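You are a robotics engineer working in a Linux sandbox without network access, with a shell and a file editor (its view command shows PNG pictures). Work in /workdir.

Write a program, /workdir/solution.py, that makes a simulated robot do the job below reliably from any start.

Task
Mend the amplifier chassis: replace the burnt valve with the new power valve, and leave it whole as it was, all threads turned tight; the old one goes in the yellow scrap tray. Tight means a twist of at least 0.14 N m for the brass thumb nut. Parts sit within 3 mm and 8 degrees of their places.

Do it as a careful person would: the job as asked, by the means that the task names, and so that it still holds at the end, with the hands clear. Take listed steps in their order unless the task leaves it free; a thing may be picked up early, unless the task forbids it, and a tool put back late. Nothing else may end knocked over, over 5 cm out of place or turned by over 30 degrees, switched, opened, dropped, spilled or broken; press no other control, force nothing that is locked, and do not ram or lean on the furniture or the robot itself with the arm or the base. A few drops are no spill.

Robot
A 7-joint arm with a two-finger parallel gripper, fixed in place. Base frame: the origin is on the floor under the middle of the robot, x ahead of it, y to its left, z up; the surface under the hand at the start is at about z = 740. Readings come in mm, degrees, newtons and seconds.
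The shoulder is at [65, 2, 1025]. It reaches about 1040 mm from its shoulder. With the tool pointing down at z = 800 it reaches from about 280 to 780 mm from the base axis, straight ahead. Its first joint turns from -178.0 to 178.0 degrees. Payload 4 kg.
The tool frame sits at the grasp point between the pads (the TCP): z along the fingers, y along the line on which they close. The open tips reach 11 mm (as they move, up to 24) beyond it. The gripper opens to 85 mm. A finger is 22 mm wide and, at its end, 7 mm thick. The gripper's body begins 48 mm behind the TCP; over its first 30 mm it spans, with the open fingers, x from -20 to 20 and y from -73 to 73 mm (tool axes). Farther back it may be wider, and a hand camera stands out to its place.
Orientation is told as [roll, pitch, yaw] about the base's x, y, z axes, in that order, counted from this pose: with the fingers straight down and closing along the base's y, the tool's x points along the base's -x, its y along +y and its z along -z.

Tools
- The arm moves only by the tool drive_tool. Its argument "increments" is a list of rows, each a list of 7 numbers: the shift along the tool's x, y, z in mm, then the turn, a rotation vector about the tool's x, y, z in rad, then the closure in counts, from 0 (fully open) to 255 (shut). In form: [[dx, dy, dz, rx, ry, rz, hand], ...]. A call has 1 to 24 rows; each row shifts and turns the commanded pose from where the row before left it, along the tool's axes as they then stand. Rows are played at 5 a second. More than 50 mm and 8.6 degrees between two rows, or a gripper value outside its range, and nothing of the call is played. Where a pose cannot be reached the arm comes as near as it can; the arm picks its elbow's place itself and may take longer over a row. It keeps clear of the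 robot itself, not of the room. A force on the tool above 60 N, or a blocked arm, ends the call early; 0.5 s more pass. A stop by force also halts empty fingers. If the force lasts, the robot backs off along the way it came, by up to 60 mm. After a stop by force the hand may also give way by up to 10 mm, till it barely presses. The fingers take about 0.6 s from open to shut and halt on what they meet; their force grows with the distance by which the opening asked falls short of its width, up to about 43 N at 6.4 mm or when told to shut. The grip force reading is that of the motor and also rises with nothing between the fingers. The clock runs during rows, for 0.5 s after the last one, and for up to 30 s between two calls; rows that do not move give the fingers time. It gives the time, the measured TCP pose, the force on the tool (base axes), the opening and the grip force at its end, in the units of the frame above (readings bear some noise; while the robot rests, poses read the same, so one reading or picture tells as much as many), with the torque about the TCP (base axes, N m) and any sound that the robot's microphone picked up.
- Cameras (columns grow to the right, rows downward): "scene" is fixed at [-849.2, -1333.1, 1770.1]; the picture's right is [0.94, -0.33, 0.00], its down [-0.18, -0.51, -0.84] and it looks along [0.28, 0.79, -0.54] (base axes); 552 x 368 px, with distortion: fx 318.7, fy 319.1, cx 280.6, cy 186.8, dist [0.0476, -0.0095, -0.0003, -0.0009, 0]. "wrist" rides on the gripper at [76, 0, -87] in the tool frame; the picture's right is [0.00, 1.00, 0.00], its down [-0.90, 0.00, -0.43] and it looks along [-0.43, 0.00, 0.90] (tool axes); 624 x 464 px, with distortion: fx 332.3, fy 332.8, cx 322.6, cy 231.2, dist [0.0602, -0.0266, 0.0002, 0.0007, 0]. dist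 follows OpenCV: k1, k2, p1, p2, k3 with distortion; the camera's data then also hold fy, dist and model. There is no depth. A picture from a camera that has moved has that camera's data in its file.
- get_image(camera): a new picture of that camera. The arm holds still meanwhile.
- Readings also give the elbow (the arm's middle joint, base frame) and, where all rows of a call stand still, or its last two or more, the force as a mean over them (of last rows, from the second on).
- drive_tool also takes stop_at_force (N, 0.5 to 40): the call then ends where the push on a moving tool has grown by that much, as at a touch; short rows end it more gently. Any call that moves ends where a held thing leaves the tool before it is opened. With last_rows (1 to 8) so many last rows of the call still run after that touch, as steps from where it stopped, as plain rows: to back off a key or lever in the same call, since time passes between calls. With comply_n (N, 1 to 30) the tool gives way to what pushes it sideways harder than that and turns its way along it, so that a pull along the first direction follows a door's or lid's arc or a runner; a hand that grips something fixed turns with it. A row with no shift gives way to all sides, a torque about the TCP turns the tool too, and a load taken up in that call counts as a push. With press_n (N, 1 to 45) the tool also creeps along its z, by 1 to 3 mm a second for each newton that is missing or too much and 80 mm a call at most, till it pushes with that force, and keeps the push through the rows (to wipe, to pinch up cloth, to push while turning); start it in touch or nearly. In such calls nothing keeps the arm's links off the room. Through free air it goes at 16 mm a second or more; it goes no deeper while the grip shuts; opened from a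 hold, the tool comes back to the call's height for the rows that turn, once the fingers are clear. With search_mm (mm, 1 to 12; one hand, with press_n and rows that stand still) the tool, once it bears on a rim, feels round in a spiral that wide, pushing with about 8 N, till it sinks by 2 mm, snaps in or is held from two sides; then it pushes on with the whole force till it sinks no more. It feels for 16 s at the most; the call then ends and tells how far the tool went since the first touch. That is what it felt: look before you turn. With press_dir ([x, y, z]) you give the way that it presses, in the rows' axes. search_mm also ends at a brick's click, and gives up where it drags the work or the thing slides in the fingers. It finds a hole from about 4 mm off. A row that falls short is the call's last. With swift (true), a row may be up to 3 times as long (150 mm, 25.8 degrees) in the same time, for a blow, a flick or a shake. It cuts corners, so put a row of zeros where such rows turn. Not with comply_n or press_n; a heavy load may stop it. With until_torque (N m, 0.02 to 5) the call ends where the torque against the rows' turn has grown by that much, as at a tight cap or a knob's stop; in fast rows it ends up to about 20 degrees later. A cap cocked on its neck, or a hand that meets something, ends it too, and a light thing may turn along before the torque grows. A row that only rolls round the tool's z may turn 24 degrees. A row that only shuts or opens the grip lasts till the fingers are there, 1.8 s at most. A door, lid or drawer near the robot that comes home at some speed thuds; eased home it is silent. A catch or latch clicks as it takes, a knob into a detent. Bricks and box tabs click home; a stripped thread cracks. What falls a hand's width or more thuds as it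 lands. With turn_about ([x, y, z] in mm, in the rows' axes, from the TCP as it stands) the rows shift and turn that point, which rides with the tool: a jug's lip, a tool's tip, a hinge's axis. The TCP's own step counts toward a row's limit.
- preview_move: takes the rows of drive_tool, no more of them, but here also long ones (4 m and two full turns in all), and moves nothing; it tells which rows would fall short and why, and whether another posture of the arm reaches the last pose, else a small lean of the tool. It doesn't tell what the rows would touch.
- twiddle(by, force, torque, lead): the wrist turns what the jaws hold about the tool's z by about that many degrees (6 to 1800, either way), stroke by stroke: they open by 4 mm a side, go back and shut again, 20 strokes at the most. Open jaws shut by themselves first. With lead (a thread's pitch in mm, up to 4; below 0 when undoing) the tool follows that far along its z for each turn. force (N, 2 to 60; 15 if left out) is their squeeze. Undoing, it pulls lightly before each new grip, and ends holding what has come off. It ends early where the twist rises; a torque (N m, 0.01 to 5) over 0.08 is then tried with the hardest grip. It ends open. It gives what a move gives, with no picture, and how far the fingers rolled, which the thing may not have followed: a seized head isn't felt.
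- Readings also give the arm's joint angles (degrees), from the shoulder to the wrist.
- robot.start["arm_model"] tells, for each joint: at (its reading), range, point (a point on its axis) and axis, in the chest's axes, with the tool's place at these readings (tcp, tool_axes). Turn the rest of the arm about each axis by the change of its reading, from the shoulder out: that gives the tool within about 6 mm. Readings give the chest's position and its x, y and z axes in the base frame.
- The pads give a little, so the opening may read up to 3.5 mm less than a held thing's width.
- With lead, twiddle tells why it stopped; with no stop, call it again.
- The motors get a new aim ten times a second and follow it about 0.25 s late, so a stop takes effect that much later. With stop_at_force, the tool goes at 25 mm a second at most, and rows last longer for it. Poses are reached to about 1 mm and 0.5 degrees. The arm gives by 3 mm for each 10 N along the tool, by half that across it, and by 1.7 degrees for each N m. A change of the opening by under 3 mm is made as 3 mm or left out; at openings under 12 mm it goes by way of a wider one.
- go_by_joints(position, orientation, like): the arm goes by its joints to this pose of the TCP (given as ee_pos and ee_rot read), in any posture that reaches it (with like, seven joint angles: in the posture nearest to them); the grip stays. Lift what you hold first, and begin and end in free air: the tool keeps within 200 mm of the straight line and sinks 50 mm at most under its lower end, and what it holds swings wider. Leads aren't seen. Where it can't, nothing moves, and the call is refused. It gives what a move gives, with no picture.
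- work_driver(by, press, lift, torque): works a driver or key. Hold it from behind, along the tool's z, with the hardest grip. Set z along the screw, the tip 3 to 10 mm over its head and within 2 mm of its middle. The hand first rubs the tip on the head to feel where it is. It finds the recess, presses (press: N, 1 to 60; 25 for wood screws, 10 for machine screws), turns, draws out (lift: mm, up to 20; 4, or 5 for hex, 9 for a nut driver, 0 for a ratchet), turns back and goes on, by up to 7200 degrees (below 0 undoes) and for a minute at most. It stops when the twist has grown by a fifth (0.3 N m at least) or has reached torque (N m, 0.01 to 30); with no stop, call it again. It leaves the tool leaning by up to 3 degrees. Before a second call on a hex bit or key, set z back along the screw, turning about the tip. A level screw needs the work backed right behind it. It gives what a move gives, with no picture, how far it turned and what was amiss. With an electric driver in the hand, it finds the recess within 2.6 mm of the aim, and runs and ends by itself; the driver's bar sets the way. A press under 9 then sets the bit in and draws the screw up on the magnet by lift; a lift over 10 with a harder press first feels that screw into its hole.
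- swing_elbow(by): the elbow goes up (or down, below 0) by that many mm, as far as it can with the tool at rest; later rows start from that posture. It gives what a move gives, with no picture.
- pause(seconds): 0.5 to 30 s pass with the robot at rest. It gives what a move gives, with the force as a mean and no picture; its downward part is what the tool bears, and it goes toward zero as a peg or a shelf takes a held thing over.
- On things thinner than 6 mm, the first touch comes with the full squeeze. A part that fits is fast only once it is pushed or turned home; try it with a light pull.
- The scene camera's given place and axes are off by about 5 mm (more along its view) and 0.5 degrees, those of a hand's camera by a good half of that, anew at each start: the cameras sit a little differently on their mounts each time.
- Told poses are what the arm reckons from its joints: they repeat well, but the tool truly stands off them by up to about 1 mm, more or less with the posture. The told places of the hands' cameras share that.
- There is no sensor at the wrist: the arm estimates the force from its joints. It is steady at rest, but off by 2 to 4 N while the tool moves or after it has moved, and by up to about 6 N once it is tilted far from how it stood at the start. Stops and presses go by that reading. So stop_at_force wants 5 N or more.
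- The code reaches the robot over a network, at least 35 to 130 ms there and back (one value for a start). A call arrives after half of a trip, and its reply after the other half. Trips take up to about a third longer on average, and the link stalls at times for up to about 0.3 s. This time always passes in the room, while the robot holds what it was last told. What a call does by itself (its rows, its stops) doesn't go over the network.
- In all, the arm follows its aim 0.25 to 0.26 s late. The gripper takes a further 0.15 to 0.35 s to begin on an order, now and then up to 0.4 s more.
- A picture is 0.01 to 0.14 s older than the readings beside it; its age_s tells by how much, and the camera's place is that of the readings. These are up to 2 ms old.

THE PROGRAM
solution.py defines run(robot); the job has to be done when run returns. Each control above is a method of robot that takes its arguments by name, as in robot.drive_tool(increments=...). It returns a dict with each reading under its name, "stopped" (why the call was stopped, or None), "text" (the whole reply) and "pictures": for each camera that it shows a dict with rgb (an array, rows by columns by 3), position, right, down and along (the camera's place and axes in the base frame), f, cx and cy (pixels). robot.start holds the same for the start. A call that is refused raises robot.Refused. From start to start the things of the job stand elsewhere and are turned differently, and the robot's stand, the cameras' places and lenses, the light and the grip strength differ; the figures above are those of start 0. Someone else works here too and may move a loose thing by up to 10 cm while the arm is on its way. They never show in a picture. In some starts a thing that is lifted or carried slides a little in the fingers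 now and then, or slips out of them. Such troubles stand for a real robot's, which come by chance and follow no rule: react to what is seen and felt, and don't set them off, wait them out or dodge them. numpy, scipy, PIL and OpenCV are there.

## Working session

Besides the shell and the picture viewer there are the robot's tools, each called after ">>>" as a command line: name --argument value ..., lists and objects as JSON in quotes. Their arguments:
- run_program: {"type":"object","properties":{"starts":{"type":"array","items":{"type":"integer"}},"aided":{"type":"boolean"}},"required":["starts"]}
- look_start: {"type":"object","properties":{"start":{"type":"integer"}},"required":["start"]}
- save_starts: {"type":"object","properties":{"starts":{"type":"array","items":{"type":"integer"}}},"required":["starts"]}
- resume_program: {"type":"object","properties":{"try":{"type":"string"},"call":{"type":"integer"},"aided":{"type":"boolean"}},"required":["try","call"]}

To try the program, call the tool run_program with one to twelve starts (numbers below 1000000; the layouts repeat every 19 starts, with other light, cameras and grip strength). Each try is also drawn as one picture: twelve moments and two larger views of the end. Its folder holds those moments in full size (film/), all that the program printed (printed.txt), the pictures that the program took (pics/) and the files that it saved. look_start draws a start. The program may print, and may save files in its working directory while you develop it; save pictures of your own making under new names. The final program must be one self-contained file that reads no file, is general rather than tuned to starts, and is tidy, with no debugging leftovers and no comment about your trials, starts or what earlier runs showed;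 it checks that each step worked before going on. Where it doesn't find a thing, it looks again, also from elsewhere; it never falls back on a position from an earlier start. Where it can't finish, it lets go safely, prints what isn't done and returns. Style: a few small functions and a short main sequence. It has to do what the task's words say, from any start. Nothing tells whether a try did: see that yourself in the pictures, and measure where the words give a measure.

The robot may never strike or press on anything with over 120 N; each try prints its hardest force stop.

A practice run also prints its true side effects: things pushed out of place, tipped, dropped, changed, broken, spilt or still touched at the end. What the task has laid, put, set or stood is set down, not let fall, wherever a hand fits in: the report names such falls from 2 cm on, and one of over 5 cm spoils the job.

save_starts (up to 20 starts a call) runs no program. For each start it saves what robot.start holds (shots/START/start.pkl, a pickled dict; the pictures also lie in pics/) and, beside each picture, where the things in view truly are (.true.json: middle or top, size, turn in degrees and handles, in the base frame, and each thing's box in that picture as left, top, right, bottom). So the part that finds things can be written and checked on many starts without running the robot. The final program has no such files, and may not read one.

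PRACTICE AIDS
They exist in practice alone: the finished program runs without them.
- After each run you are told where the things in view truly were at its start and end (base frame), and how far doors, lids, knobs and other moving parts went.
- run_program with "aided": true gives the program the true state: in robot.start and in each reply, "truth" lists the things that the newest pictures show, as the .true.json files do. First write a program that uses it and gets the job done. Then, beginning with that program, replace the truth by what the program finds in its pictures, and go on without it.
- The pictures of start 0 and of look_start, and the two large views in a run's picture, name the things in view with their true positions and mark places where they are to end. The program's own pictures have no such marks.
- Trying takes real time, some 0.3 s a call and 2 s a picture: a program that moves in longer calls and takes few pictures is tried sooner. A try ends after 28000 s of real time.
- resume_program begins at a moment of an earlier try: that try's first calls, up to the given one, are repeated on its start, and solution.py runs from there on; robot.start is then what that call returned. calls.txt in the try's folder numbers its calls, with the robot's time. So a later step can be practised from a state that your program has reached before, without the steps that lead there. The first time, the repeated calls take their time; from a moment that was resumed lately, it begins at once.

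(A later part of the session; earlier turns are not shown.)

View /workdir/pics/a.png

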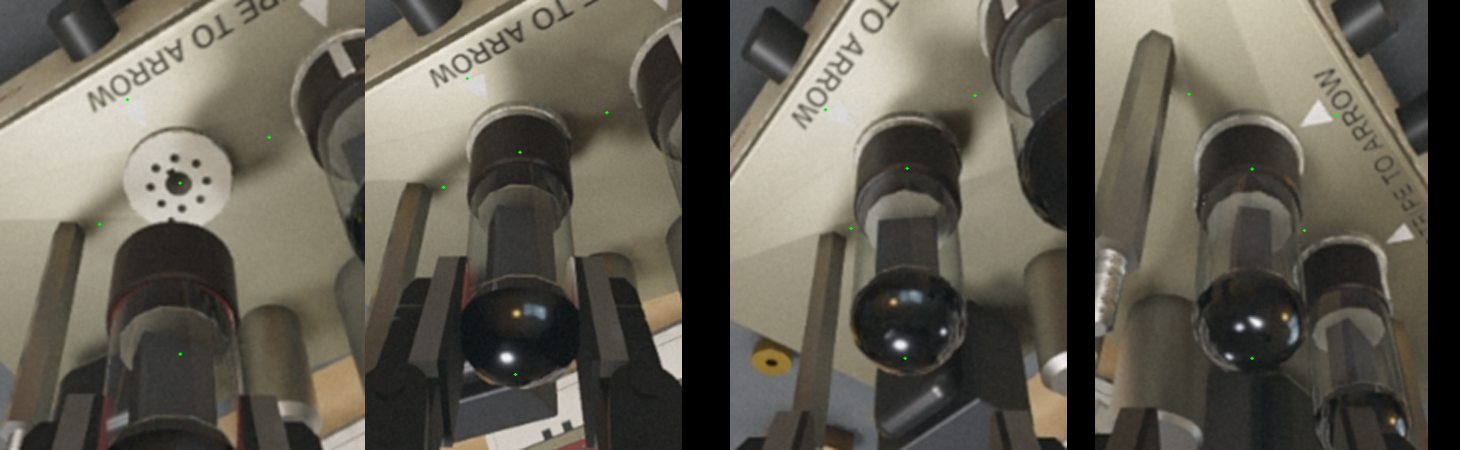

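```bash
cd /workdir; wc -l src/*.py; cat src/10_base.py src/20_hand.py src/25_parts.py
```

```text
  131 src/10_base.py
  128 src/20_hand.py
  195 src/25_parts.py
  269 src/30_view.py
  262 src/40_arm.py
  235 src/50_find.py
  248 src/60_handle.py
  322 src/70_job.py
 1790 total
"""Replace the burnt valve of the amplifier chassis and close it up again.

Lengths are in mm and angles in degrees. A pose is a 4 x 4 matrix in the base frame.
"""
from contextlib import suppress
from dataclasses import dataclass
from functools import lru_cache, partial
from itertools import islice, product, takewhile
from operator import itemgetter

import cv2
import numpy as np
from scipy.optimize import least_squares
from scipy.spatial.transform import Rotation


class Failed(Exception):
    """A step that could not be done."""


class Missing(Failed):
    """A thing that is not to be found, or not to be reached where it lies."""


class Blocked(Failed):
    """A place to which the arm has no way."""


# ---------------------------------------------------------------- geometry

def shift(x=0.0, y=0.0, z=0.0):
    pose = np.eye(4)
    pose[:3, 3] = x, y, z
    return pose


def turn(axis, degrees):
    i, j = {"x": (1, 2), "y": (2, 0), "z": (0, 1)}[axis]
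    c, s = np.cos(np.radians(degrees)), np.sin(np.radians(degrees))
    pose = np.eye(4)
    pose[i, i], pose[i, j], pose[j, i], pose[j, j] = c, -s, s, c
    return pose


def flat(x, y, yaw=0.0, z=0.0):
    return shift(x, y, z) @ turn("z", yaw)


def twist(six):
    """The pose of a shift and a rotation vector."""
    pose = shift(*six[:3])
    pose[:3, :3] = Rotation.from_rotvec(six[3:], degrees=True).as_matrix()
    return pose


inv = np.linalg.inv
norm = np.linalg.norm
cost_of = itemgetter(0)


def unit(vectors):
    return vectors / (norm(vectors, axis=-1, keepdims=True) + 1e-9)


def dot(a, b):
    return np.sum(a * b, axis=-1)


def cross(a, b):
    return a[..., [1, 2, 0]] * b[..., [2, 0, 1]] - a[..., [2, 0, 1]] * b[..., [1, 2, 0]]


def place(pose, points):
    return np.asarray(points, float) @ pose[:3, :3].T + pose[:3, 3]


def wrap(degrees):
    return (degrees + 180) % 360 - 180


def bearing(vector):
    return np.degrees(np.arctan2(vector[1], vector[0]))


def yaw_of(pose):
    return bearing(pose[:2, 0])


def tilt_of(pose):
    return np.degrees(np.arccos(np.clip(pose[2, 2], -1, 1)))


def raised(pose, by):
    return shift(z=by) @ pose


def nudged(pose, six):
    """The pose shifted along and turned about the base's axes, as laid through its origin."""
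    return shift(*pose[:3, 3]) @ twist(six) @ shift(*-pose[:3, 3]) @ pose


def facing(pose, yaw):
    """The pose, or the same turned half round, whichever has its x nearer to the yaw."""
    return pose if abs(wrap(yaw_of(pose) - yaw)) <= 90 else pose @ turn("z", 180)


def gap(a, b):
    """Distance and angle between two poses."""
    step = inv(a) @ b
    return norm(step[:3, 3]), np.degrees(Rotation.from_matrix(step[:3, :3]).magnitude())


def between(a, b, part):
    step = inv(a) @ b
    return a @ twist(part * np.r_[step[:3, 3], Rotation.from_matrix(step[:3, :3]).as_rotvec(degrees=True)])


def circle(x, y, z, radius, count=36):
    angle = np.linspace(0, 2 * np.pi, count + 1)
    return np.c_[x + radius * np.cos(angle), y + radius * np.sin(angle), np.full(count + 1, z)]


def line(a, b, count=12):
    return np.linspace(a, b, count + 1)


def rectangle(x, y, z, length, width, count=12):
    """The four sides of a rectangle without their corners."""
    a, b, c, d = length / 2, width / 2, length / 2 - 4, width / 2 - 4
    return ([line((x - c, y + s, z), (x + c, y + s, z), count) for s in (-b, b)]
            + [line((x + s, y - d, z), (x + s, y + d, z), count) for s in (-a, a)])


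# ---------------------------------------------------------------- the robot's shape and reach

DOWN = turn("y", 180)
SHOULDER = np.array([60.0, 0.0, 1025.0])
UPPER_ARM, FOREARM, HAND = 420.7, 314.4, 309.5
JOINT_LOW = np.array([-175, -126, -175, 2, -175, -117, -175])
JOINT_HIGH = np.array([175, 126, 175, 145, 175, 117, 175])
MAST_HEAD = np.array([-10.0, 185.0, 1535.0])
CAMERA = shift(76, 0, -87) @ turn("y", -25.5)
OPEN = 85.3


def fingertip(opening):
    """How far the fingers reach beyond the TCP."""
    return np.sqrt(57.15 ** 2 - (opening / 2 - 5.2) ** 2) - 32.5


def finger_boxes(opening):
    """Pad, finger and links of both sides as (low, high) corners in the tool frame."""
    y, z = opening / 2, fingertip(opening)
    right = [((-11, y, z - 38), (11, y + 7.5, z)),
             ((-9, y + 6, z - 38), (9, y + 14, z - 14)),
             ((-14, y + 3, z - 52), (14, y + 16, z - 37)),
             ((-14, y + 3, z - 72), (14, y + 33, z - 44)),
             ((-20, y + 1, z - 72), (20, y + 14, z - 45))]
    return right + [((a[0], -b[1], a[2]), (b[0], -a[1], b[2])) for a, b in right]


def box_points(low, high, pitch):
    """Points all over the surface of a box."""
    axes = [np.linspace(a, b, int(np.ceil((b - a) / pitch)) + 1) for a, b in zip(low, high)]
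    grid = np.stack(np.meshgrid(*axes), -1).reshape(-1, 3)
    return grid[((grid == low) | (grid == high)).any(axis=1)]


@lru_cache(maxsize=None)
def hand_points(opening):
    """The surface of fingers, gripper body, camera and wrist in the tool frame."""
    bulk = [((-20, -68, -100), (20, 68, -48)), ((30, -32, -135), (102, 32, -76))]
    rings = [circle(0, 0, z, 40 if z > -140 else 50, 16) for z in range(-78, -370, -24)]
    return np.vstack([box_points(low, high, 6) for low, high in finger_boxes(opening)]
                     + [box_points(low, high, 16) for low, high in bulk] + rings)


def joint_angles(poses, swings):
    """Joint angles [swing, pose, joint] with the elbow swung aside from upright; NaN where out of reach."""
    poses, (_, y, z) = np.asarray(poses), np.eye(3)
    tool_y, tool_z = poses[:, :3, 1], poses[:, :3, 2]
    wrist = poses[:, :3, 3] - HAND * tool_z - SHOULDER
    far, out = norm(wrist, axis=1, keepdims=True), unit(wrist)
    along = (UPPER_ARM ** 2 - FOREARM ** 2 + far ** 2) / (2 * far)
    aside = np.sqrt(np.where(along < UPPER_ARM, UPPER_ARM ** 2 - along ** 2, np.nan))
    up = unit(z - out[:, 2:] * out)
    swing = np.radians(swings)[:, None, None]
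    elbow = along * out + aside * (np.cos(swing) * up + np.sin(swing) * cross(out, up))
    upper, fore = unit(elbow), unit(wrist - elbow)
    axis4 = unit(cross(upper, fore))
    axis2, axis6 = (axis * np.where(dot(axis, axis4) < 0, -1, 1)[..., None]
                    for axis in (unit(cross(z, upper)), unit(cross(fore, tool_z))))
    turns = ((y, axis2, z), (z, upper, axis2), (axis2, axis4, -upper), (upper, fore, axis4),
             (axis4, axis6, -fore), (fore, tool_z, axis6), (axis6, -tool_y, -tool_z))
    return np.degrees(np.stack([np.arctan2(dot(cross(a, b), axis), dot(a, b)) for a, b, axis in turns], -1))


def tool_pose(q):
    return (shift(*SHOULDER) @ turn("z", q[0]) @ turn("y", q[1]) @ turn("z", -q[2]) @ shift(z=UPPER_ARM)
            @ turn("y", q[3]) @ turn("z", -q[4]) @ shift(z=FOREARM)
            @ turn("y", q[5]) @ turn("z", 180 - q[6]) @ shift(z=HAND))


def mast_room(q):
    """How far the elbow keeps off the head of the robot's mast."""
    side, lean = np.radians(q[..., 0]), np.radians(q[..., 1])
    upper = np.stack([np.sin(lean) * np.cos(side), np.sin(lean) * np.sin(side), np.cos(lean)], -1)
    return norm(SHOULDER + UPPER_ARM * upper - MAST_HEAD, axis=-1) - 180


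def posture(poses):
    """The least strained way through neighbouring poses: its strain (inf if none) and its joint angles."""
    swings = np.arange(-40, 41, 10)
    q = joint_angles(poses, swings)
    margin = np.nan_to_num(np.minimum(q - JOINT_LOW, JOINT_HIGH - q)).min(axis=1)
    jump = np.nan_to_num(np.abs(np.diff(q, axis=1, prepend=q[:, :1]))).max(axis=(1, 2))
    bend, room = (np.nan_to_num(values).min(axis=1) for values in (np.abs(q[..., 5]), mast_room(q)))
    strain = (np.abs(swings) / 25 + np.sum(np.clip(1 - margin / 30, 0, 1) ** 2, axis=1) * 4
              + np.clip(1 - bend / 20, 0, 1) * 2 + np.clip(1 - room / 40, 0, 1) * 2)
    strain[(margin.min(axis=1) < 6) | (jump > 50) | (room < 0)] = np.inf
    return strain.min(), q[np.argmin(strain)]


def steps_between(a, b, length=25, angle=8):
    far, turned = gap(a, b)
    count = max(1, int(np.ceil(max(far / length, turned / angle))))
    return [between(a, b, i / count) for i in range(count + 1)]


def corner_distance(a, b):
    return np.where((a > 0) & (b > 0), np.hypot(a, b), np.maximum(a, b))


@dataclass
class Solid:
    """An upright obstacle: a rectangle around the pose, grown by a radius, up to a height."""
    pose: np.ndarray
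    half: tuple
    top: float
    radius: float = 0.0

    def aside(self, points):
        x, y = np.abs((points[:, :2] - self.pose[:2, 3]) @ self.pose[:2, :2]).T
        return corner_distance(x - self.half[0], y - self.half[1]) - self.radius

    def distance(self, points):
        return corner_distance(self.aside(points), points[:, 2] - self.top)


def clearance(pose, points, solids):
    """The least distance, counted up to 40 mm, from points that ride with the pose to the solids."""
    points, least = place(pose, points), 40.0
    points = np.asfortranarray(points[points[:, 2] < max((solid.top for solid in solids), default=0) + least])
    low, high = points.min(axis=0, initial=np.inf), points.max(axis=0, initial=-np.inf)
    for solid in solids:
        x, y, span = *solid.pose[:2, 3], sum(solid.half) + solid.radius + least
        if low[2] < solid.top + least and max(low[0] - x, x - high[0], low[1] - y, y - high[1]) < span:
            least = solid.distance(points).min(initial=least)
    return least


# ---------------------------------------------------------------- the things of the job

TABLE, MAT, BLOCK_TOP, TRAY_FLOOR, TRAY_RIM = 740.0, 750.0, 766.5, 754.0, 774.0
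PLATE, SOCKET_TOP, GUARD_TOP, STUD_TOP = 805.0, 810.0, 893.0, 908.0
GUARD_HEIGHT, NUT_HEIGHT = 17.0, 13.0
NUT_TOP = GUARD_TOP + NUT_HEIGHT
SOCKET_X = 28.0
STUDS = {"left nut": -70.0, "right nut": 70.0}
BLOCK_ON_BOARD = shift(205, 60, BLOCK_TOP - MAT)
CLEAR_HEIGHT = STUD_TOP + 25
BACK = shift(z=-55)
PITCH, THREAD, SWING, TIGHT = 1.0, 6.3, 239.0, 0.25

# Board and chassis have x to the right and y to the back; the chassis has its origin between the studs.
# Nut and guard have their origin in their top face. A valve has it under its base, z up, the stripe toward -y.
LYING = turn("y", 92) @ shift(z=-31)
PIN_HOLES = place(turn("z", 22.5), circle(0, 0, 0, 8.7, 8)[:8])
USUAL = {"guard": np.eye(4), "nut": np.eye(4), "valve": LYING}
RESTING = {"guard": GUARD_HEIGHT, "nut": NUT_HEIGHT, "valve": 15.1}
WIDTH = {"guard": 46, "nut": 21, "valve": 28}
OPENING = {"guard": 59, "nut": 34, "valve": 36}
GRIP_HEIGHT = {"guard": 7, "nut": 13}
POINTS = {"guard": box_points((-84, -23, -GUARD_HEIGHT), (84, 23, 0), 12),
          "nut": np.vstack([circle(0, 0, z, r, 16) for z, r in ((0, 10.8), (-9, 10.8), (-NUT_HEIGHT, 6.5))]),
          "valve": np.vstack([circle(0, 0, z, r, 12) for z, r in
                              ((-14, 4), (-10, 10), (0, 15.4), (21, 15.4), (35, 14), (50, 14), (64, 14), (76, 5))])}


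def kind_of(name):
    return name.split()[-1]


def is_upright(pose):
    return tilt_of(pose) < 45


def askew(name, pose):
    """By how much a thing is tilted from the way it usually lies."""
    return abs(tilt_of(pose) - tilt_of(USUAL[kind_of(name)]))


def lowest(name, pose):
    return place(pose, POINTS[kind_of(name)])[:, 2].min()


def board_solids(board):
    """The mat, and the leaflet that leans back behind it."""
    leaflet = [Solid(board @ shift(12, 275 + 19 * i), (225, 105), 780 + 33 * i) for i in range(8)]
    return [Solid(board, (303, 148), MAT), *leaflet]


def block_solids(block):
    return [Solid(block, (23, 23), BLOCK_TOP, 3)]


def chassis_solids(chassis):
    """Body, knobs and transformers; cans, posts and studs."""
    boxes = [(0, 30, (130, 70), PLATE), (0, -48, (105, 10), 792), (-86, 72, (38, 29), 867), (90, 72, (33, 28), 862)]
    rounds = [(-14, 72, 863, 17.5), (30, 72, 857, 11.5),
              *[(x, 0, top, radius) for x in STUDS.values() for top, radius in ((GUARD_TOP, 5.5), (STUD_TOP, 3.5))]]
    return ([Solid(chassis @ shift(x, y), half, top) for x, y, half, top in boxes]
            + [Solid(chassis @ shift(x, y), (0, 0), top, radius) for x, y, top, radius in rounds])


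def tray_solids(tray):
    return ([Solid(tray, (65, 50), TRAY_FLOOR)]
            + [Solid(tray @ shift(x=x), (2, 50), TRAY_RIM) for x in (-63, 63)]
            + [Solid(tray @ shift(y=y), (65, 2), TRAY_RIM) for y in (-48, 48)])


def part_solids(kind, radius, pose):
    """The ground plan of a part that lies anyhow, with its corners rounded."""
    points = place(pose, POINTS[kind])
    middle, size, yaw = cv2.minAreaRect(np.float32(points[:, :2]))
    return [Solid(flat(*middle, yaw), np.maximum(np.array(size) / 2 - radius, 0), points[:, 2].max(), radius)]


class Bench(dict):
    """The poses of the things, by name, as last seen or left."""
    shapes = {"board": board_solids, "block": block_solids, "tray": tray_solids, "chassis": chassis_solids,
              "guard": partial(part_solids, "guard", 0), "nut": partial(part_solids, "nut", 11),
              "valve": partial(part_solids, "valve", 15.5)}

    def solids(self, but=None):
        return [Solid(np.eye(4), (2000, 2000), TABLE)] + [
            solid for name, pose in self.items() if name != but for solid in self.shapes[kind_of(name)](pose)]

    def things(self, but=None, floor=TRAY_FLOOR):
        """The solids that stand over the floors."""
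        return [solid for solid in self.solids(but) if solid.top > floor]

    def buried(self, starts, ends, but=None):
        """For straight lines, the length that lies within things."""
        points = np.linspace(starts, ends, 41)[1:]
        inside = np.any([solid.distance(points.reshape(-1, 3)) < -1 for solid in self.solids(but)], axis=0)
        return inside.reshape(points.shape[:-1]).mean(axis=0) * norm(points[-1] - starts, axis=-1)

    def rest(self, name, pose, below=np.inf):
        """A part's pose let straight down, or up, onto whatever is lower than that height."""
        points = place(pose, POINTS[kind_of(name)])
        return raised(pose, max(np.max(solid.top - points[solid.aside(points) < 0, 2], initial=-np.inf)
                                for solid in self.solids(name) if solid.top < max(below, TABLE + 1)))

    def bears(self, name, pose):
        """Whether a part could rest at this pose, neither in the air nor sunk into something."""
        return abs(clearance(pose, POINTS[kind_of(name)], self.solids(name))) < 9

    def on_chassis(self, x, height):
        return self["chassis"] @ shift(x, 0, height - PLATE)

    def seat(self, name):
        """Where a part sits on the chassis; for a valve, the socket beside the good one."""
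        if kind_of(name) == "valve":
            good = place(inv(self["chassis"]), self["good valve"][:3, 3])
            return self.on_chassis(-SOCKET_X * np.sign(good[0]), SOCKET_TOP)
        return self.on_chassis(0, GUARD_TOP) if name == "guard" else self.on_chassis(STUDS[name], NUT_TOP)

    def is_mounted(self, name):
        """Whether a part is on its seat, or a nut at least on its stud."""
        off = self[name][:3, 3] - self.seat(name)[:3, 3]
        return norm(off[:2]) < 4 and abs(off[2]) < (THREAD + 3 if name in STUDS else 4) and tilt_of(self[name]) < 10


def pieces(*curves):
    """An outline: the curves cut into straight pieces [piece, end, axis]."""
    return np.vstack([np.stack([curve[:-1], curve[1:]], axis=1) for curve in curves])


def unhidden(outline, eye, inside):
    """The pieces of an outline that the eye sees past the body for which inside(x, y, z) holds."""
    middles = outline.mean(axis=1)
    rays = middles + unit(eye - middles) * np.arange(1.0, 40.0)[:, None, None]
    return outline[~inside(*rays.T).any(axis=1)]


def flanks(eye, radius, low, high, count=6):
    """The two lines that bound an upright cylinder for the eye."""
    angle = np.degrees(np.arccos(radius / max(norm(eye[:2]), 1.05 * radius)))
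    return [place(turn("z", bearing(eye) + side), line((radius, 0, low), (radius, 0, high), count))
            for side in (-angle, angle)]


def nut_outline(eye):
    """Head, collar and bore."""
    outline = pieces(circle(0, 0, 0, 10.8), circle(0, 0, -9, 10.8), circle(0, 0, -NUT_HEIGHT, 6.5, 20),
                     circle(0, 0, 0, 3.2, 12), circle(0, 0, -NUT_HEIGHT, 3.2, 12),
                     *flanks(eye, 10.8, -8.5, -0.5, 4), *flanks(eye, 6.5, -12.5, -9.5, 2))
    return unhidden(outline, eye, lambda x, y, z: (np.hypot(x, y) < np.where(z > -8.9, 10.6, 6.3))
                    & (np.abs(z + NUT_HEIGHT / 2) < 6.4))


def guard_outline(eye):
    """A channel of thin sheet with slots and two holes in its face, which don't show from the side."""
    face = 0 if eye[2] > 0 else -1.6
    slots = [line((x + side, -12, face), (x + side, 12, face), 2) for x in range(-45, 46, 10) for side in (-2, 2)]
    holes = [circle(x, 0, face, 3.4, 10) for x in STUDS.values()]
    ends = [line((x, -19, face), (x, 19, face), 8) for x in (-84, 84)]
    walls = [place(shift(y=y) @ turn("x", 90), side) for y in (-23, 23) for side in rectangle(0, -8.5, 0, 168, 17)]
    outline = pieces(*ends, *walls, *(slots + holes if abs(eye[2]) > norm(eye) / 3 else []))
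    return unhidden(outline, eye, lambda x, y, z: (np.abs(x) < 83.5) & (np.abs(y) < 22.5) & (np.abs(z + 8.5) < 8.4)
                    & ((z > -1.5) | (np.abs(y) > 21)))


def socket_outline(eye):
    return pieces(circle(0, 0, 0, 3.9, 16), *[circle(x, y, 0, 1.35, 6) for x, y, _ in PIN_HOLES])


def chassis_outline(eye):
    """The edges of the plate that the transformers don't hide, and the tops of the two cans."""
    return pieces(line((-126, -40, 0), (126, -40, 0), 30), line((-40, 100, 0), (50, 100, 0), 8),
                  *[line((x, -36, 0), (x, 45, 0), 14) for x in (-130, 130)],
                  circle(-14, 72, 58, 15.4, 20), circle(30, 72, 52, 9.4, 12))


def block_outline(eye):
    return pieces(*rectangle(0, 0, 0, 52, 52, 8), circle(0, 0, 0, 10.6, 24))


def valve_outline(eye, burnt=False):
    """Base, dome and mica discs of a valve; a burnt one shows its glass instead of the discs."""
    far = norm(eye[:2])
    angle = np.linspace(-1, 1, 13)[:, None]

    def arc(radius, z, span):
        return radius * (np.cos(angle * span) * (1, 0, 0) + np.sin(angle * span) * (0, 1, 0)) + (0, 0, z)

    sight = np.array([far, 0, (eye[2] - 64.2) * 13.7 / 11.9])
    toward, near = unit(sight), 13.7 / norm(sight)
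    rim = np.cos(angle * 1.57) * (-toward[2], 0, toward[0]) + np.sin(angle * 1.57) * (0, 1, 0)
    dome = (near * toward + np.sqrt(1 - near ** 2) * rim) * (13.7, 13.7, 11.9) + (0, 0, 64.2)
    glass = flanks((far, 0), 13.8, 26, 58) if burnt else [arc(12.3, 28.5, 0.8), arc(12.3, 58, 0.8)]
    outline = pieces(*flanks((far, 0), 15.3, 2, 19), arc(15.3, 0.1, 1.3), arc(15.3, 20.3, 1.3), *glass, dome)
    return place(turn("z", bearing(eye)), outline)
```

```bash
cd /workdir; cat src/30_view.py src/40_arm.py
```

```text
# ---------------------------------------------------------------- pictures

def balanced(rgb):
    """A picture without its colour cast, as judged from what is nearly grey in it."""
    tints = (rgb + 8) / (rgb[..., 1:2] + 8)
    grey = np.vstack([tints[np.abs(tints - 1).max(axis=2) < 0.14], (1, 1, 1)])
    return np.float32((rgb + 8) / np.median(grey, axis=0) - 8)


class View:
    """A picture of the hand camera, corrected for its mounting error and blank where the blinds hide the bench."""

    def __init__(self, picture, mount, blinds):
        self.rgb = balanced(cv2.GaussianBlur(picture["rgb"].astype(np.float32), (0, 0), 0.7))
        self.told = shift(*picture["position"])
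        self.told[:3, :3] = Rotation.from_matrix(
            np.c_[picture["right"], picture["down"], picture["along"]]).as_matrix()
        self.focal = np.array([picture["f"], picture.get("fy", picture["f"])])
        self.centre = np.array([picture["cx"], picture["cy"]])
        self.lens = picture.get("dist", np.zeros(5))
        self.camera = self.told @ twist(mount)
        hidden = np.zeros(self.rgb.shape[:2], np.uint8)
        for points in blinds:
            cv2.fillConvexPoly(hidden, cv2.convexHull(np.int32(np.round(self.pixels(points)))), 1)
        self.rgb[cv2.dilate(hidden, np.ones((5, 5))) > 0] = np.nan

    def pixels(self, points, camera=None):
        local = place(inv(self.camera if camera is None else camera), points)
        xy = np.clip(local[..., :2] / np.maximum(local[..., 2:], 1.0), -1.6, 1.6)
        x, y = xy[..., 0], xy[..., 1]
        k1, k2, p1, p2, k3 = self.lens
        r2 = x * x + y * y
        bent = xy * (1 + r2 * (k1 + r2 * (k2 + r2 * k3)))[..., None]
        bent += np.stack([2 * p1 * x * y + p2 * (r2 + 2 * x * x), p1 * (r2 + 2 * y * y) + 2 * p2 * x * y], -1)
        return bent * self.focal + self.centre

    def at_pixels(self, pixels):
        """The colours at a 2-D array of pixels; NaN outside the picture and where it is blank."""
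        return cv2.remap(self.rgb, np.float32(pixels), None, cv2.INTER_LINEAR,
                         borderMode=cv2.BORDER_CONSTANT, borderValue=(np.nan,) * 3)

    def colours(self, points):
        return self.at_pixels(self.pixels(points))


def nearest_edges(view, outline, reach):
    """For each piece of an outline: its normal, how far along it the strongest near edge lies, and its strength."""
    a, b = view.pixels(outline).transpose(1, 0, 2)
    normal = unit((b - a)[:, ::-1] * (1, -1))
    steps = np.arange(-reach - 0.75, reach + 0.76, 0.25)
    profile = np.mean([view.at_pixels((a + (b - a) * part)[:, None] + steps[:, None] * normal[:, None])
                       for part in (0.2, 0.5, 0.8)], axis=0)
    profile = np.sqrt(profile + 4)
    slope = np.nan_to_num(norm(profile[:, 4:] - profile[:, :-4], axis=2))
    peak = (slope[:, 1:-1] >= slope[:, :-2]) & (slope[:, 1:-1] > slope[:, 2:])
    steps, slope = steps[3:-3], slope[:, 1:-1] * peak
    best = np.argmax(slope * np.exp(-0.5 * (steps / reach) ** 2), axis=1)
    seen = np.isfinite(profile).all(axis=(1, 2))
    return normal, steps[best], np.where(seen, slope[np.arange(len(best)), best], np.nan)


def edge_pulls(view, outline, poses, reach):
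    """For each piece of the outline at the first pose: the way to its edge, its weight, and its way at the others."""
    shape = outline(place(inv(poses[0]), view.camera[:3, 3]))
    normal, miss, strength = nearest_edges(view, place(poses[0], shape), reach)
    across = np.array([dot(view.pixels(place(pose, shape.mean(axis=1))), normal) for pose in poses])
    return np.c_[miss, strength, (across[1:] - across[0]).T]


def fit_edges(views, outline, guess, axes, numbers):
    """Shift and turn a pose along the axes till its outline lies on edges; also gives the share of it that does."""
    count = len(axes)
    for reach in (12, 8, 5, 5, 3, 2, 1.5)[numbers.any() * 2:]:
        poses = [nudged(guess, (numbers + nudge) @ axes) for nudge in (np.zeros(count), *(np.eye(count) / 10))]
        pulls = np.nan_to_num(np.vstack([edge_pulls(view, outline, poses, reach) for view in views]))
        miss, trust, slope, step = pulls[:, 0], np.clip(pulls[:, 1] / 0.8, 0, 1), pulls[:, 2:] * 10, np.zeros(count)
        for _ in range(6):
            weighted = slope.T * trust / (1 + trust * (2 * (slope @ step - miss) / reach) ** 2) ** 1.4
            step = np.linalg.solve(weighted @ slope + np.eye(count), weighted @ miss - numbers)
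        numbers = numbers + step
    pose = nudged(guess, numbers @ axes)
    strength = np.concatenate([edge_pulls(view, outline, [pose], 1)[:, 1] for view in views])
    return pose, np.sum(strength > 0.25) / max(np.isfinite(strength).sum(), 0.4 * len(strength))


def fit_pose(views, outline, guesses, leeway, possible=lambda pose: True):
    """The best possible fit near any of the guesses, within a leeway of shifts and turns (0: fixed), and its match."""
    axes = np.diag(leeway)[np.flatnonzero(leeway)]
    best, most = guesses[0], 0
    for start in [np.zeros(len(axes)), *(0.6 * np.eye(len(axes))), *(-0.6 * np.eye(len(axes)))]:
        for guess in guesses:
            pose, quality = fit_edges(views, outline, guess, axes, start)
            if quality > most + 0.03 and possible(pose):
                best, most = pose, quality
        if most > 0.85:
            break
    return best, most


def grid(half, pitch):
    axis = np.arange(-(half // pitch), half // pitch + 1) * float(pitch)
    return np.meshgrid(axis, axis)


def contrast(values, spread, full):
    """How far each value lies over those around it, from -1 to 1; 0 where nothing is seen."""
    seen = np.isfinite(values)
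    mean = (cv2.GaussianBlur(np.nan_to_num(values), (0, 0), spread)
            / (cv2.GaussianBlur(np.float32(seen), (0, 0), spread) + 1e-6))
    return np.nan_to_num(np.clip((values - mean) / full, -1, 1))


def band(x, y, half_x, half_y, inner, outer):
    """1 where a point lies between two distances from the border of a rectangle (inside is below 0)."""
    out = np.maximum(np.abs(x) - half_x, np.abs(y) - half_y)
    return 1.0 * ((out >= inner) & (out < outer))


def ring(x, y, inner, outer):
    return 1.0 * ((np.hypot(x, y) >= inner) & (np.hypot(x, y) < outer))


@dataclass
class Kind:
    """How a thing looks from above: its outline, and colour features with where they are high or low around it."""
    name: str
    outline: object
    cues: list
    size: float
    pitch: float
    yaws: range
    distance: float
    least: float
    quality: float = 0.5
    leeway: tuple = (10, 10, 0, 0, 0, 5)
    rests: tuple = ()

    def search(self, view, plane, half):
        """The matches on a level plane, within half of its origin, as (score, pose) from the best one down."""
        x, y = grid(half + self.size, self.pitch)
        colours = np.log(view.colours(place(plane, np.dstack([x, y, 0 * x]))) + 8).transpose(2, 0, 1)
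        features = [np.float32(feature(*colours)) for feature, _ in self.cues]
        u, v = grid(self.size, self.pitch)
        best, best_yaw = np.full(x.shape, -1.0), np.zeros(x.shape)
        for yaw in self.yaws:
            c, s = np.cos(np.radians(yaw)), np.sin(np.radians(yaw))
            score = np.min([correlate(feature, weights(c * u + s * v, c * v - s * u))
                            for feature, (_, weights) in zip(features, self.cues)], axis=0)
            best_yaw[score > best] = yaw
            best = np.maximum(best, score)
        best[np.maximum(np.abs(x), np.abs(y)) > half] = -1
        while True:
            at = np.unravel_index(np.argmax(best), best.shape)
            yield best[at], plane @ flat(x[at], y[at], best_yaw[at])
            best[np.hypot(x - x[at], y - y[at]) < max(self.size / 5, 15)] = -1

    def matches(self, view, plane, half):
        return islice(takewhile(lambda match: match[0] > self.least, self.search(view, plane, half)), 12)

    def sight(self, view, guess, half):
        """The thing's pose within half of the guess and level with it, or None."""
        best, most = None, 0
        for score, pose in islice(self.matches(view, guess, half), 4):
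            pose = facing(pose, yaw_of(guess)) if self.yaws.stop == 180 else pose
            pose, quality = fit_pose([view], self.outline, [pose], self.leeway)
            pose[2, 3] = guess[2, 3]
            if quality > self.quality and score + quality > most:
                best, most = pose, score + quality
        return best


def correlate(feature, weights):
    weights = np.where(weights > 0, weights / weights.clip(0).sum(), weights / (-weights).clip(0).sum()) / 2
    return cv2.filter2D(feature, -1, np.float32(weights), borderType=cv2.BORDER_CONSTANT)


def warm(r, g, b):
    return contrast(np.minimum(r - b, 0.5) + 0.3 * g.clip(4.2), 6, 0.1)


def yellow(r, g, b):
    return contrast(2 * g - b - 0.5 * r, 10, 0.25)


def red(r, g, b):
    return contrast(r - g, 12, 0.15)


def holds(margin):
    """1 where a test of colour is passed by a margin of 1, and -1 where it is failed so or nothing is seen."""
    return np.nan_to_num(np.clip(margin, -1, 1), nan=-1)


def brown(r, g, b):
    return holds(np.minimum((0.13 - np.abs(r - g - 0.2)) / 0.05, (r - 2 * g + b + 0.04) / 0.04))


def rusty(r, g, b):
    return holds((0.2 - np.abs(r - g - 0.42)) / 0.08)


def brassy(r, g, b):
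    return holds((g - b + 1.2 * np.clip(g - 5.2, 0, None) - 0.4) / 0.1)


def white(r, g, b):
    return holds((b - 4.85) / 0.3)


def dark(r, g, b):
    disc = cv2.getStructuringElement(cv2.MORPH_ELLIPSE, (21, 21))
    spots = cv2.morphologyEx(cv2.medianBlur(np.nan_to_num(g), 3), cv2.MORPH_BLACKHAT, disc)
    return np.clip(spots / 0.3 - 0.5, 0, 2) * np.nan_to_num(np.clip((0.5 - r + b) / 0.2, 0, 1))


BOARD = Kind("board", lambda eye: pieces(*rectangle(0, 0, 0, 602, 292, 30)),
             [(warm, lambda x, y: band(x, y, 301, 146, 0, 30) - band(x, y, 301, 146, -30, 0))],
             385, 6, range(0, 180, 2), 560, 0.4, leeway=(10, 10, 6, 0, 0, 5))
CHASSIS = Kind("chassis", chassis_outline,
               [(warm, lambda x, y: (band(x, y - 30, 130, 70, -12, 0) - band(x, y - 30, 130, 70, 3, 15)) * (y < 40)),
                (lambda r, g, b: contrast(r + g - b, 12, 0.3),
                 lambda x, y: band(x, y - 15, 120, 15, -15, 0) - band(np.abs(x) - 92, y - 72, 28, 18, -18, 0))],
               190, 3, range(0, 360, 3), 330, 0.2, 0.72, (10, 10, 5, 0, 0, 5))
BLOCK = Kind("block", block_outline, [(warm, lambda x, y: band(x, y, 26, 26, -8, 0) - band(x, y, 26, 26, 2, 8))],
             50, 2, range(-10, 11, 2), 220, 0.3)
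TRAY = Kind("tray", lambda eye: pieces(*rectangle(0, 0, 0, 129, 99)),
            [(yellow, lambda x, y: band(x, y, 65, 50, -12, 0) - band(x, y, 65, 50, 3, 18))],
            110, 3, range(0, 180, 3), 300, 0.4, 0.75, (10, 10, 5, 0, 0, 5))
SOCKET = Kind("socket", socket_outline,
              [(lambda r, g, b: contrast(g, 10, 0.3), lambda x, y: ring(x, y, 5.5, 15) - ring(x, y, 0, 3.5))],
              16, 0.5, range(1), 180, 0.3, leeway=(5, 5, 0, 0, 0, 0))
GUARD = Kind("guard", guard_outline, [(red, lambda x, y: band(x, y, 84, 23, -9, 0) - band(x, y, 84, 23, 2, 12))],
             104, 2, range(0, 180, 2), 250, 0.25, 0.6,
             rests=tuple(turn("y", pitch) @ turn("x", roll) @ shift(z=GUARD_HEIGHT / 2)
                         for pitch in range(-45, 46, 15) for roll in (0, 90, 180, 270)))
NUT = Kind("nut", nut_outline, [(brassy, lambda x, y: ring(x, y, 3.5, 9) - ring(x, y, 13, 17))],
           20, 1, range(1), 180, 0.45, 0.68, (5, 5, 0, 0, 0, 0),
           tuple(turn("z", yaw) @ turn("y", tilt) @ shift(z=NUT_HEIGHT / 2)
                 for yaw, tilt in [(0, 0), (0, 180), *product(range(0, 360, 30), (47, 90))]))
VALVE_RESTS = tuple(turn("y", pitch) @ LYING for pitch in range(-39, 40, 13))
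SPARE = Kind("new valve", valve_outline,
             [(brown, lambda x, y: band(x + 21, y, 10, 15, -12, 0) - band(x - 10, y, 18, 10, -12, 0)
               - band(x + 21, y, 10, 15, 3, 9) * (np.abs(y) > 15)),
              (dark, lambda x, y: ring(x - 32, y, 0, 13) * (x > 33) - ring(x - 32, y, 17, 24) * (x > 28)
               - band(x - 14, y, 11, 8, -12, 0))],
             60, 1.5, range(0, 360, 4), 220, 0.35, 0.65, rests=VALVE_RESTS)
BURNT = Kind("burnt valve", partial(valve_outline, burnt=True),
             [(rusty, lambda x, y: band(x - 11, y, 20, 12, -12, 0) - band(x - 11, y, 20, 13, 2, 10)),
              (white, lambda x, y: ring(x - 32, y, 0, 11) * (x > 34) - band(x - 10, y, 18, 10, -12, 0))],
             60, 1.5, range(0, 360, 4), 220, 0.45, 0.6, rests=VALVE_RESTS)
PARTS = {"guard": GUARD, "new valve": SPARE, "burnt valve": BURNT, **dict.fromkeys(STUDS, NUT)}


def with_stripe(view, valve):
    """The upright valve's pose turned so that its white stripe points along -y; None if the stripe is not in sight."""
    eye = bearing(place(inv(valve), view.camera[:3, 3]))
    angles = eye + np.arange(-90.0, 91.0)
    around = 15.4 * np.c_[np.cos(np.radians(angles)), np.sin(np.radians(angles)), 0 * angles]
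    blue = np.median(view.colours(place(valve, [around + (0, 0, z) for z in range(4, 17)]))[..., 2], axis=0)
    blue = np.nan_to_num(blue, nan=255)
    ratio = (blue[14:-14] + 8) / (np.maximum(blue[:-28], blue[28:]) + 8)
    at = np.argmax(ratio)
    if not 1.6 < ratio[at] or np.isnan(view.colours(place(valve, [[around[at + 14] + (0, 0, 10)]]))).any():
        return None
    window = slice(at, at + 29)
    weights = np.clip(blue[window] - (blue[at + 14] + max(blue[at], blue[at + 28])) / 2, 0, None)
    return valve @ turn("z", np.average(angles[window], weights=weights) + 90)


# ---------------------------------------------------------------- moving the arm

def hand(yaw, tilt=0.0):
    """The hand with its camera looking along yaw; a tilt above 0 leans it so that the camera comes up."""
    return turn("z", yaw) @ turn("y", tilt) @ DOWN


def outward(pose):
    return bearing(pose[:3, 3] - SHOULDER)


def viewpoint(target, distance, yaw, slant):
    """The tool pose that shows the target a little above the picture's middle, clear of the fingers."""
    return shift(*target) @ hand(yaw, -slant) @ inv(CAMERA @ turn("y", 8) @ shift(z=distance))


def unlike(a, b):
    """How far two postures differ, leaving out turns of two joints in line that cancel."""
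    d = a - b
    return max(abs(d[0] - d[2]), abs(d[0]) / 3, abs(d[1]), abs(d[4] + d[6]), abs(d[4]) / 2, abs(d[5]))


def higher(q):
    """Two postures that lead up from this one: the shoulder raised, then the hand upright high over the bench."""
    roll = np.clip(q[6] + q[4] * np.cos(np.radians(q[5])), -165, 165)
    ways = [q - (0, 14, 0, 0, 0, 0, 0), np.array([min(outward(tool_pose(q)), 50), 15, 0, 75, 0, 90, roll])]
    return [angles if mast_room(angles) > 0 else q for angles in ways]


class Arm:
    """The robot, what it holds, and moves that keep clear of the things on the bench."""

    def __init__(self, robot, bench):
        self.robot, self.state, self.bench = robot, robot.start, bench
        self.aim, self.opening = self.pose, self.width
        self.mount = np.zeros(6)
        self.load = self.held = None
        self.whim, self.dice = 0, np.random.default_rng(0)

    @property
    def pose(self):
        pose = shift(*self.state["ee_pos"])
        pose[:3, :3] = Rotation.from_euler("xyz", self.state["ee_rot"], degrees=True).as_matrix()
        return pose @ DOWN

    @property
    def width(self):
        return self.state["gripper_width"]

    @property
    def joints(self):
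        return np.array(self.state["joint angles"])

    @property
    def carried(self):
        return self.pose @ self.held

    def carrying(self, pose):
        """The tool pose that brings the load to this pose."""
        return pose @ inv(self.held)

    def note(self, reply):
        self.state = reply
        far, turned = gap(self.aim, self.pose)
        stopped = reply["stopped"] or ""
        if stopped or far > 8 or turned > 4:
            self.aim = self.pose
        if self.load and ("left the tool" in stopped or self.width < 7):
            name, self.load = self.load, None
            self.bench[name] = self.bench.rest(name, self.carried)
            raise Failed(f"the {name} slipped out of the fingers")
        return stopped

    def row(self, step=np.eye(4), opening=None):
        turned = Rotation.from_matrix(step[:3, :3]).as_rotvec()
        opening = min(self.opening if opening is None else opening, OPEN)
        return [*step[:3, 3].tolist(), *turned.tolist(), round(255 * (1 - opening / OPEN))]

    def move(self, pose, step=35, **options):
        """Go in a straight line; tells why it stopped early, if it did."""
        way = steps_between(self.aim, pose, step)
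        for part in (way[i:i + 25] for i in range(0, len(way) - 1, 24)):
            rows, self.aim = [self.row(inv(a) @ b) for a, b in zip(part, part[1:])], part[-1]
            stopped = self.note(self.robot.drive_tool(increments=rows, **options))
            if stopped:
                return stopped
        return ""

    def settle(self, pose):
        """Go to a near pose in free air exactly: a move by joints leaves no error from earlier rows."""
        self.move(pose, 15)
        self.by_joints(pose, self.joints, 0)

    def press(self, force, **options):
        """Push straight down with that force, then rest where the push has led; tells what was felt and heard."""
        down = (-self.pose[2, :3]).tolist()
        reply = self.robot.drive_tool(increments=[self.row()] * 8, press_n=force, press_dir=down, **options)
        self.note(reply)
        self.by_joints(self.pose, self.joints, 0)
        return reply["text"]

    def spin(self, sense):
        """Turn a nut by one swing of the wrist (sense 1 tightens, -1 undoes), following its thread."""
        roll, lead = turn("z", sense * SWING / 10), shift(z=sense * PITCH * SWING / 360)
        rows = [self.row(step, 0) for step in [np.eye(4)] + [roll] * 10]
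        rows += [self.row(step) for step in [np.eye(4), lead] + [inv(roll)] * 10]
        self.aim = self.aim @ lead
        if self.note(self.robot.drive_tool(increments=rows)):
            raise Failed("the hand was stopped while it turned a nut")

    def twiddle(self, by, **options):
        stopped = self.note(self.robot.twiddle(by=by, lead=PITCH * np.sign(by).item(), force=25, **options))
        self.aim = self.pose
        return stopped

    def grip(self, opening):
        self.opening = opening
        self.note(self.robot.drive_tool(increments=[self.row()] * 2))

    def hold(self, name, pose):
        self.bench.pop(name, None)
        self.load, self.held = name, inv(self.pose) @ pose

    def release(self):
        """Open a little and leave the load where it is."""
        self.bench[self.load], self.load = self.carried, None
        self.grip(self.width + 9)
        self.draw_back()

    def draw_back(self):
        self.move(self.aim @ BACK, 15)

    def look(self, past_load=False):
        """Take a picture, with the fingers blanked out, and the load too if that is not to be seen."""
        picture = self.robot.get_image(camera="wrist")["pictures"]["wrist"]
        blinds = [list(product(*zip(low, high))) for low, high in finger_boxes(self.width)]
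        blinds += self.load_points() if past_load else []
        return View(picture, self.mount, [place(self.pose, points) for points in blinds])

    def load_points(self):
        return [place(self.held, POINTS[kind_of(self.load)])] if self.load else []

    def points(self):
        return np.vstack([hand_points(round(self.width)), *self.load_points()])

    def is_free(self, poses, points, room, but=None):
        solids = self.bench.solids(but)
        return all(clearance(pose, points, solids) >= room for pose in poses)

    def room(self, pose):
        return clearance(pose, self.points(), self.bench.solids())

    def rise(self, pose):
        return max(0, CLEAR_HEIGHT - place(pose, self.points())[:, 2].min())

    def gate(self, pose):
        """The pose over everything from which this one is reached in a straight line; None if there is none."""
        points, here, rise = self.points(), self.room(pose) - 0.5, self.rise(pose)
        inward = unit((SHOULDER - pose[:3, 3]) * (1, 1, 0))
        for room, back in product((8, 3), (0, 40, 80, 130, 180, 240)):
            gate = raised(shift(*back * inward) @ pose, rise)
            way = steps_between(gate, pose, 2.5 * room)
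            if np.isfinite(posture(way)[0]) and self.is_free(way, points, min(room, here)):
                return gate
        return None

    def effort(self, tool, kind):
        """How hard it is to bring the fingers, open for a kind of thing, to this pose; inf if it can't be done."""
        way, fingers, things = [tool @ BACK, tool], hand_points(OPENING[kind]), self.bench.things()
        strain = posture(way)[0]
        return strain if np.isfinite(strain) and all(clearance(pose, fingers, things) > 4 for pose in way) else np.inf

    def choose(self, options, room, but=None):
        """Of the options (cost, tool poses in turn), the poses of the cheapest that is in reach and leaves room.

        With a whim above 0 the costs are blurred by that much, so that a step that keeps failing is done another way.
        """
        ranked = []
        for cost, poses in options:
            strain, q = posture(poses)
            if np.isfinite(cost + strain):
                cost += strain + np.abs(q[0] - self.joints).max() / 200 + self.whim * self.dice.random()
                ranked.append((cost, len(ranked), poses))
        bare, things = hand_points(round(self.width) + (9 if self.load else 0)), self.bench.things(but)
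        best, least = None, np.inf
        for cost, _, poses in sorted(ranked):
            if cost < least and self.is_free(poses[::-1], bare, 0.1, but):
                way = [poses[0]] + [pose for a, b in zip(poses, poses[1:]) for pose in steps_between(a, b, 12)[1:]]
                near = min(clearance(pose, bare, things) for pose in way)
                cost += 0.6 * max(0, 6 - near)
                if cost < least and min(near, self.room(poses[0])) >= room and self.gate(poses[0]) is not None:
                    best, least = poses, cost
        return best

    def goes_straight(self, pose, q):
        """Whether a straight move to the pose is free and leaves the arm near the posture q, as no big turn does."""
        way = steps_between(self.pose, pose)
        strain, angles = posture(way)
        return (np.isfinite(strain) and gap(self.pose, pose)[1] < 55
                and max(unlike(angles[0], self.joints), unlike(angles[-1], q)) < 45
                and self.is_free(way, self.points(), min(8, self.room(way[0]) - 1, self.room(pose) - 1)))

    def travel(self, *poses):
        """Go to the first pose, over everything if need be, in a posture that also serves for the others."""
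        pose = poses[0]
        if not self.goes_straight(pose, posture(poses)[1][0]):
            enter = self.gate(pose)
            if enter is None:
                raise Blocked("there is no way to the next pose")
            self.go_up()
            q = posture([enter, *poses])[1][0]
            if self.goes_straight(enter, q):
                self.move(enter)
            if gap(self.pose, enter)[0] > 5 or gap(self.pose, enter)[1] > 3:
                self.swing(enter, q)
        if max(gap(self.pose, pose)) > 1.5:
            self.move(pose)
        if gap(self.pose, pose)[0] > 6 or gap(self.pose, pose)[1] > 4:
            raise Failed("the arm fell short of its pose")

    def go_up(self):
        gate = self.gate(self.pose)
        if self.rise(self.pose) > 3:
            self.move(raised(self.pose, self.rise(self.pose)) if gate is None else gate)

    def swing(self, pose, q):
        """Go by the joints, by way of higher postures if the direct way is too low or refused; else go straight."""
        for detour in range(3):
            stops = [self.joints, *higher(self.joints)[:detour], *higher(q)[:detour][::-1], q]
            way = [tool_pose(angles) for a, b in zip(stops, stops[1:]) for angles in np.linspace(a, b, 16)]
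            if (self.is_free(way, self.points(), min(14, self.room(way[0]) - 1))
                    and all(self.by_joints(tool_pose(angles), angles) for angles in stops[1:-1])
                    and self.by_joints(pose, q)):
                return
        if not self.is_free(steps_between(self.pose, pose), self.points(), 8) or self.move(pose):
            raise Blocked("there is no way to the next pose")

    def by_joints(self, pose, q, splits=2):
        angles = Rotation.from_matrix((pose @ DOWN)[:3, :3]).as_euler("xyz", degrees=True)
        try:
            reply = self.robot.go_by_joints(position=pose[:3, 3].tolist(), orientation=angles.tolist(), like=q.tolist())
        except self.robot.Refused:
            half = (self.joints + q) / 2
            return splits > 0 and all(self.by_joints(*leg, splits - 1) for leg in ((tool_pose(half), half), (pose, q)))
        self.aim = pose
        self.note(reply)
        return True

    def view_of(self, target, distance, slant=0, yaw=None):
        """Look at a point from about that far, that much off the vertical, and along that yaw if one is given."""
        sights = list(product(range(0, 360, 15), range(-20, 51, 10), (0.85, 1, 1.25)))
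        poses = np.array([viewpoint(target, distance * scale, along, off) for along, off, scale in sights])
        hidden = self.bench.buried(target, (poses @ CAMERA)[:, :3, 3])
        costs = [abs(off - slant) / 8 + 3 * abs(scale - 1) + (0 if yaw is None else abs(wrap(along - yaw)) / 20)
                 for along, off, scale in sights]
        poses = self.choose(zip(costs + hidden / 15, poses[:, None]), 15)
        if poses is None:
            raise Blocked("there is no place to look from")
        self.travel(*poses)
        return self.look(past_load=True)
```

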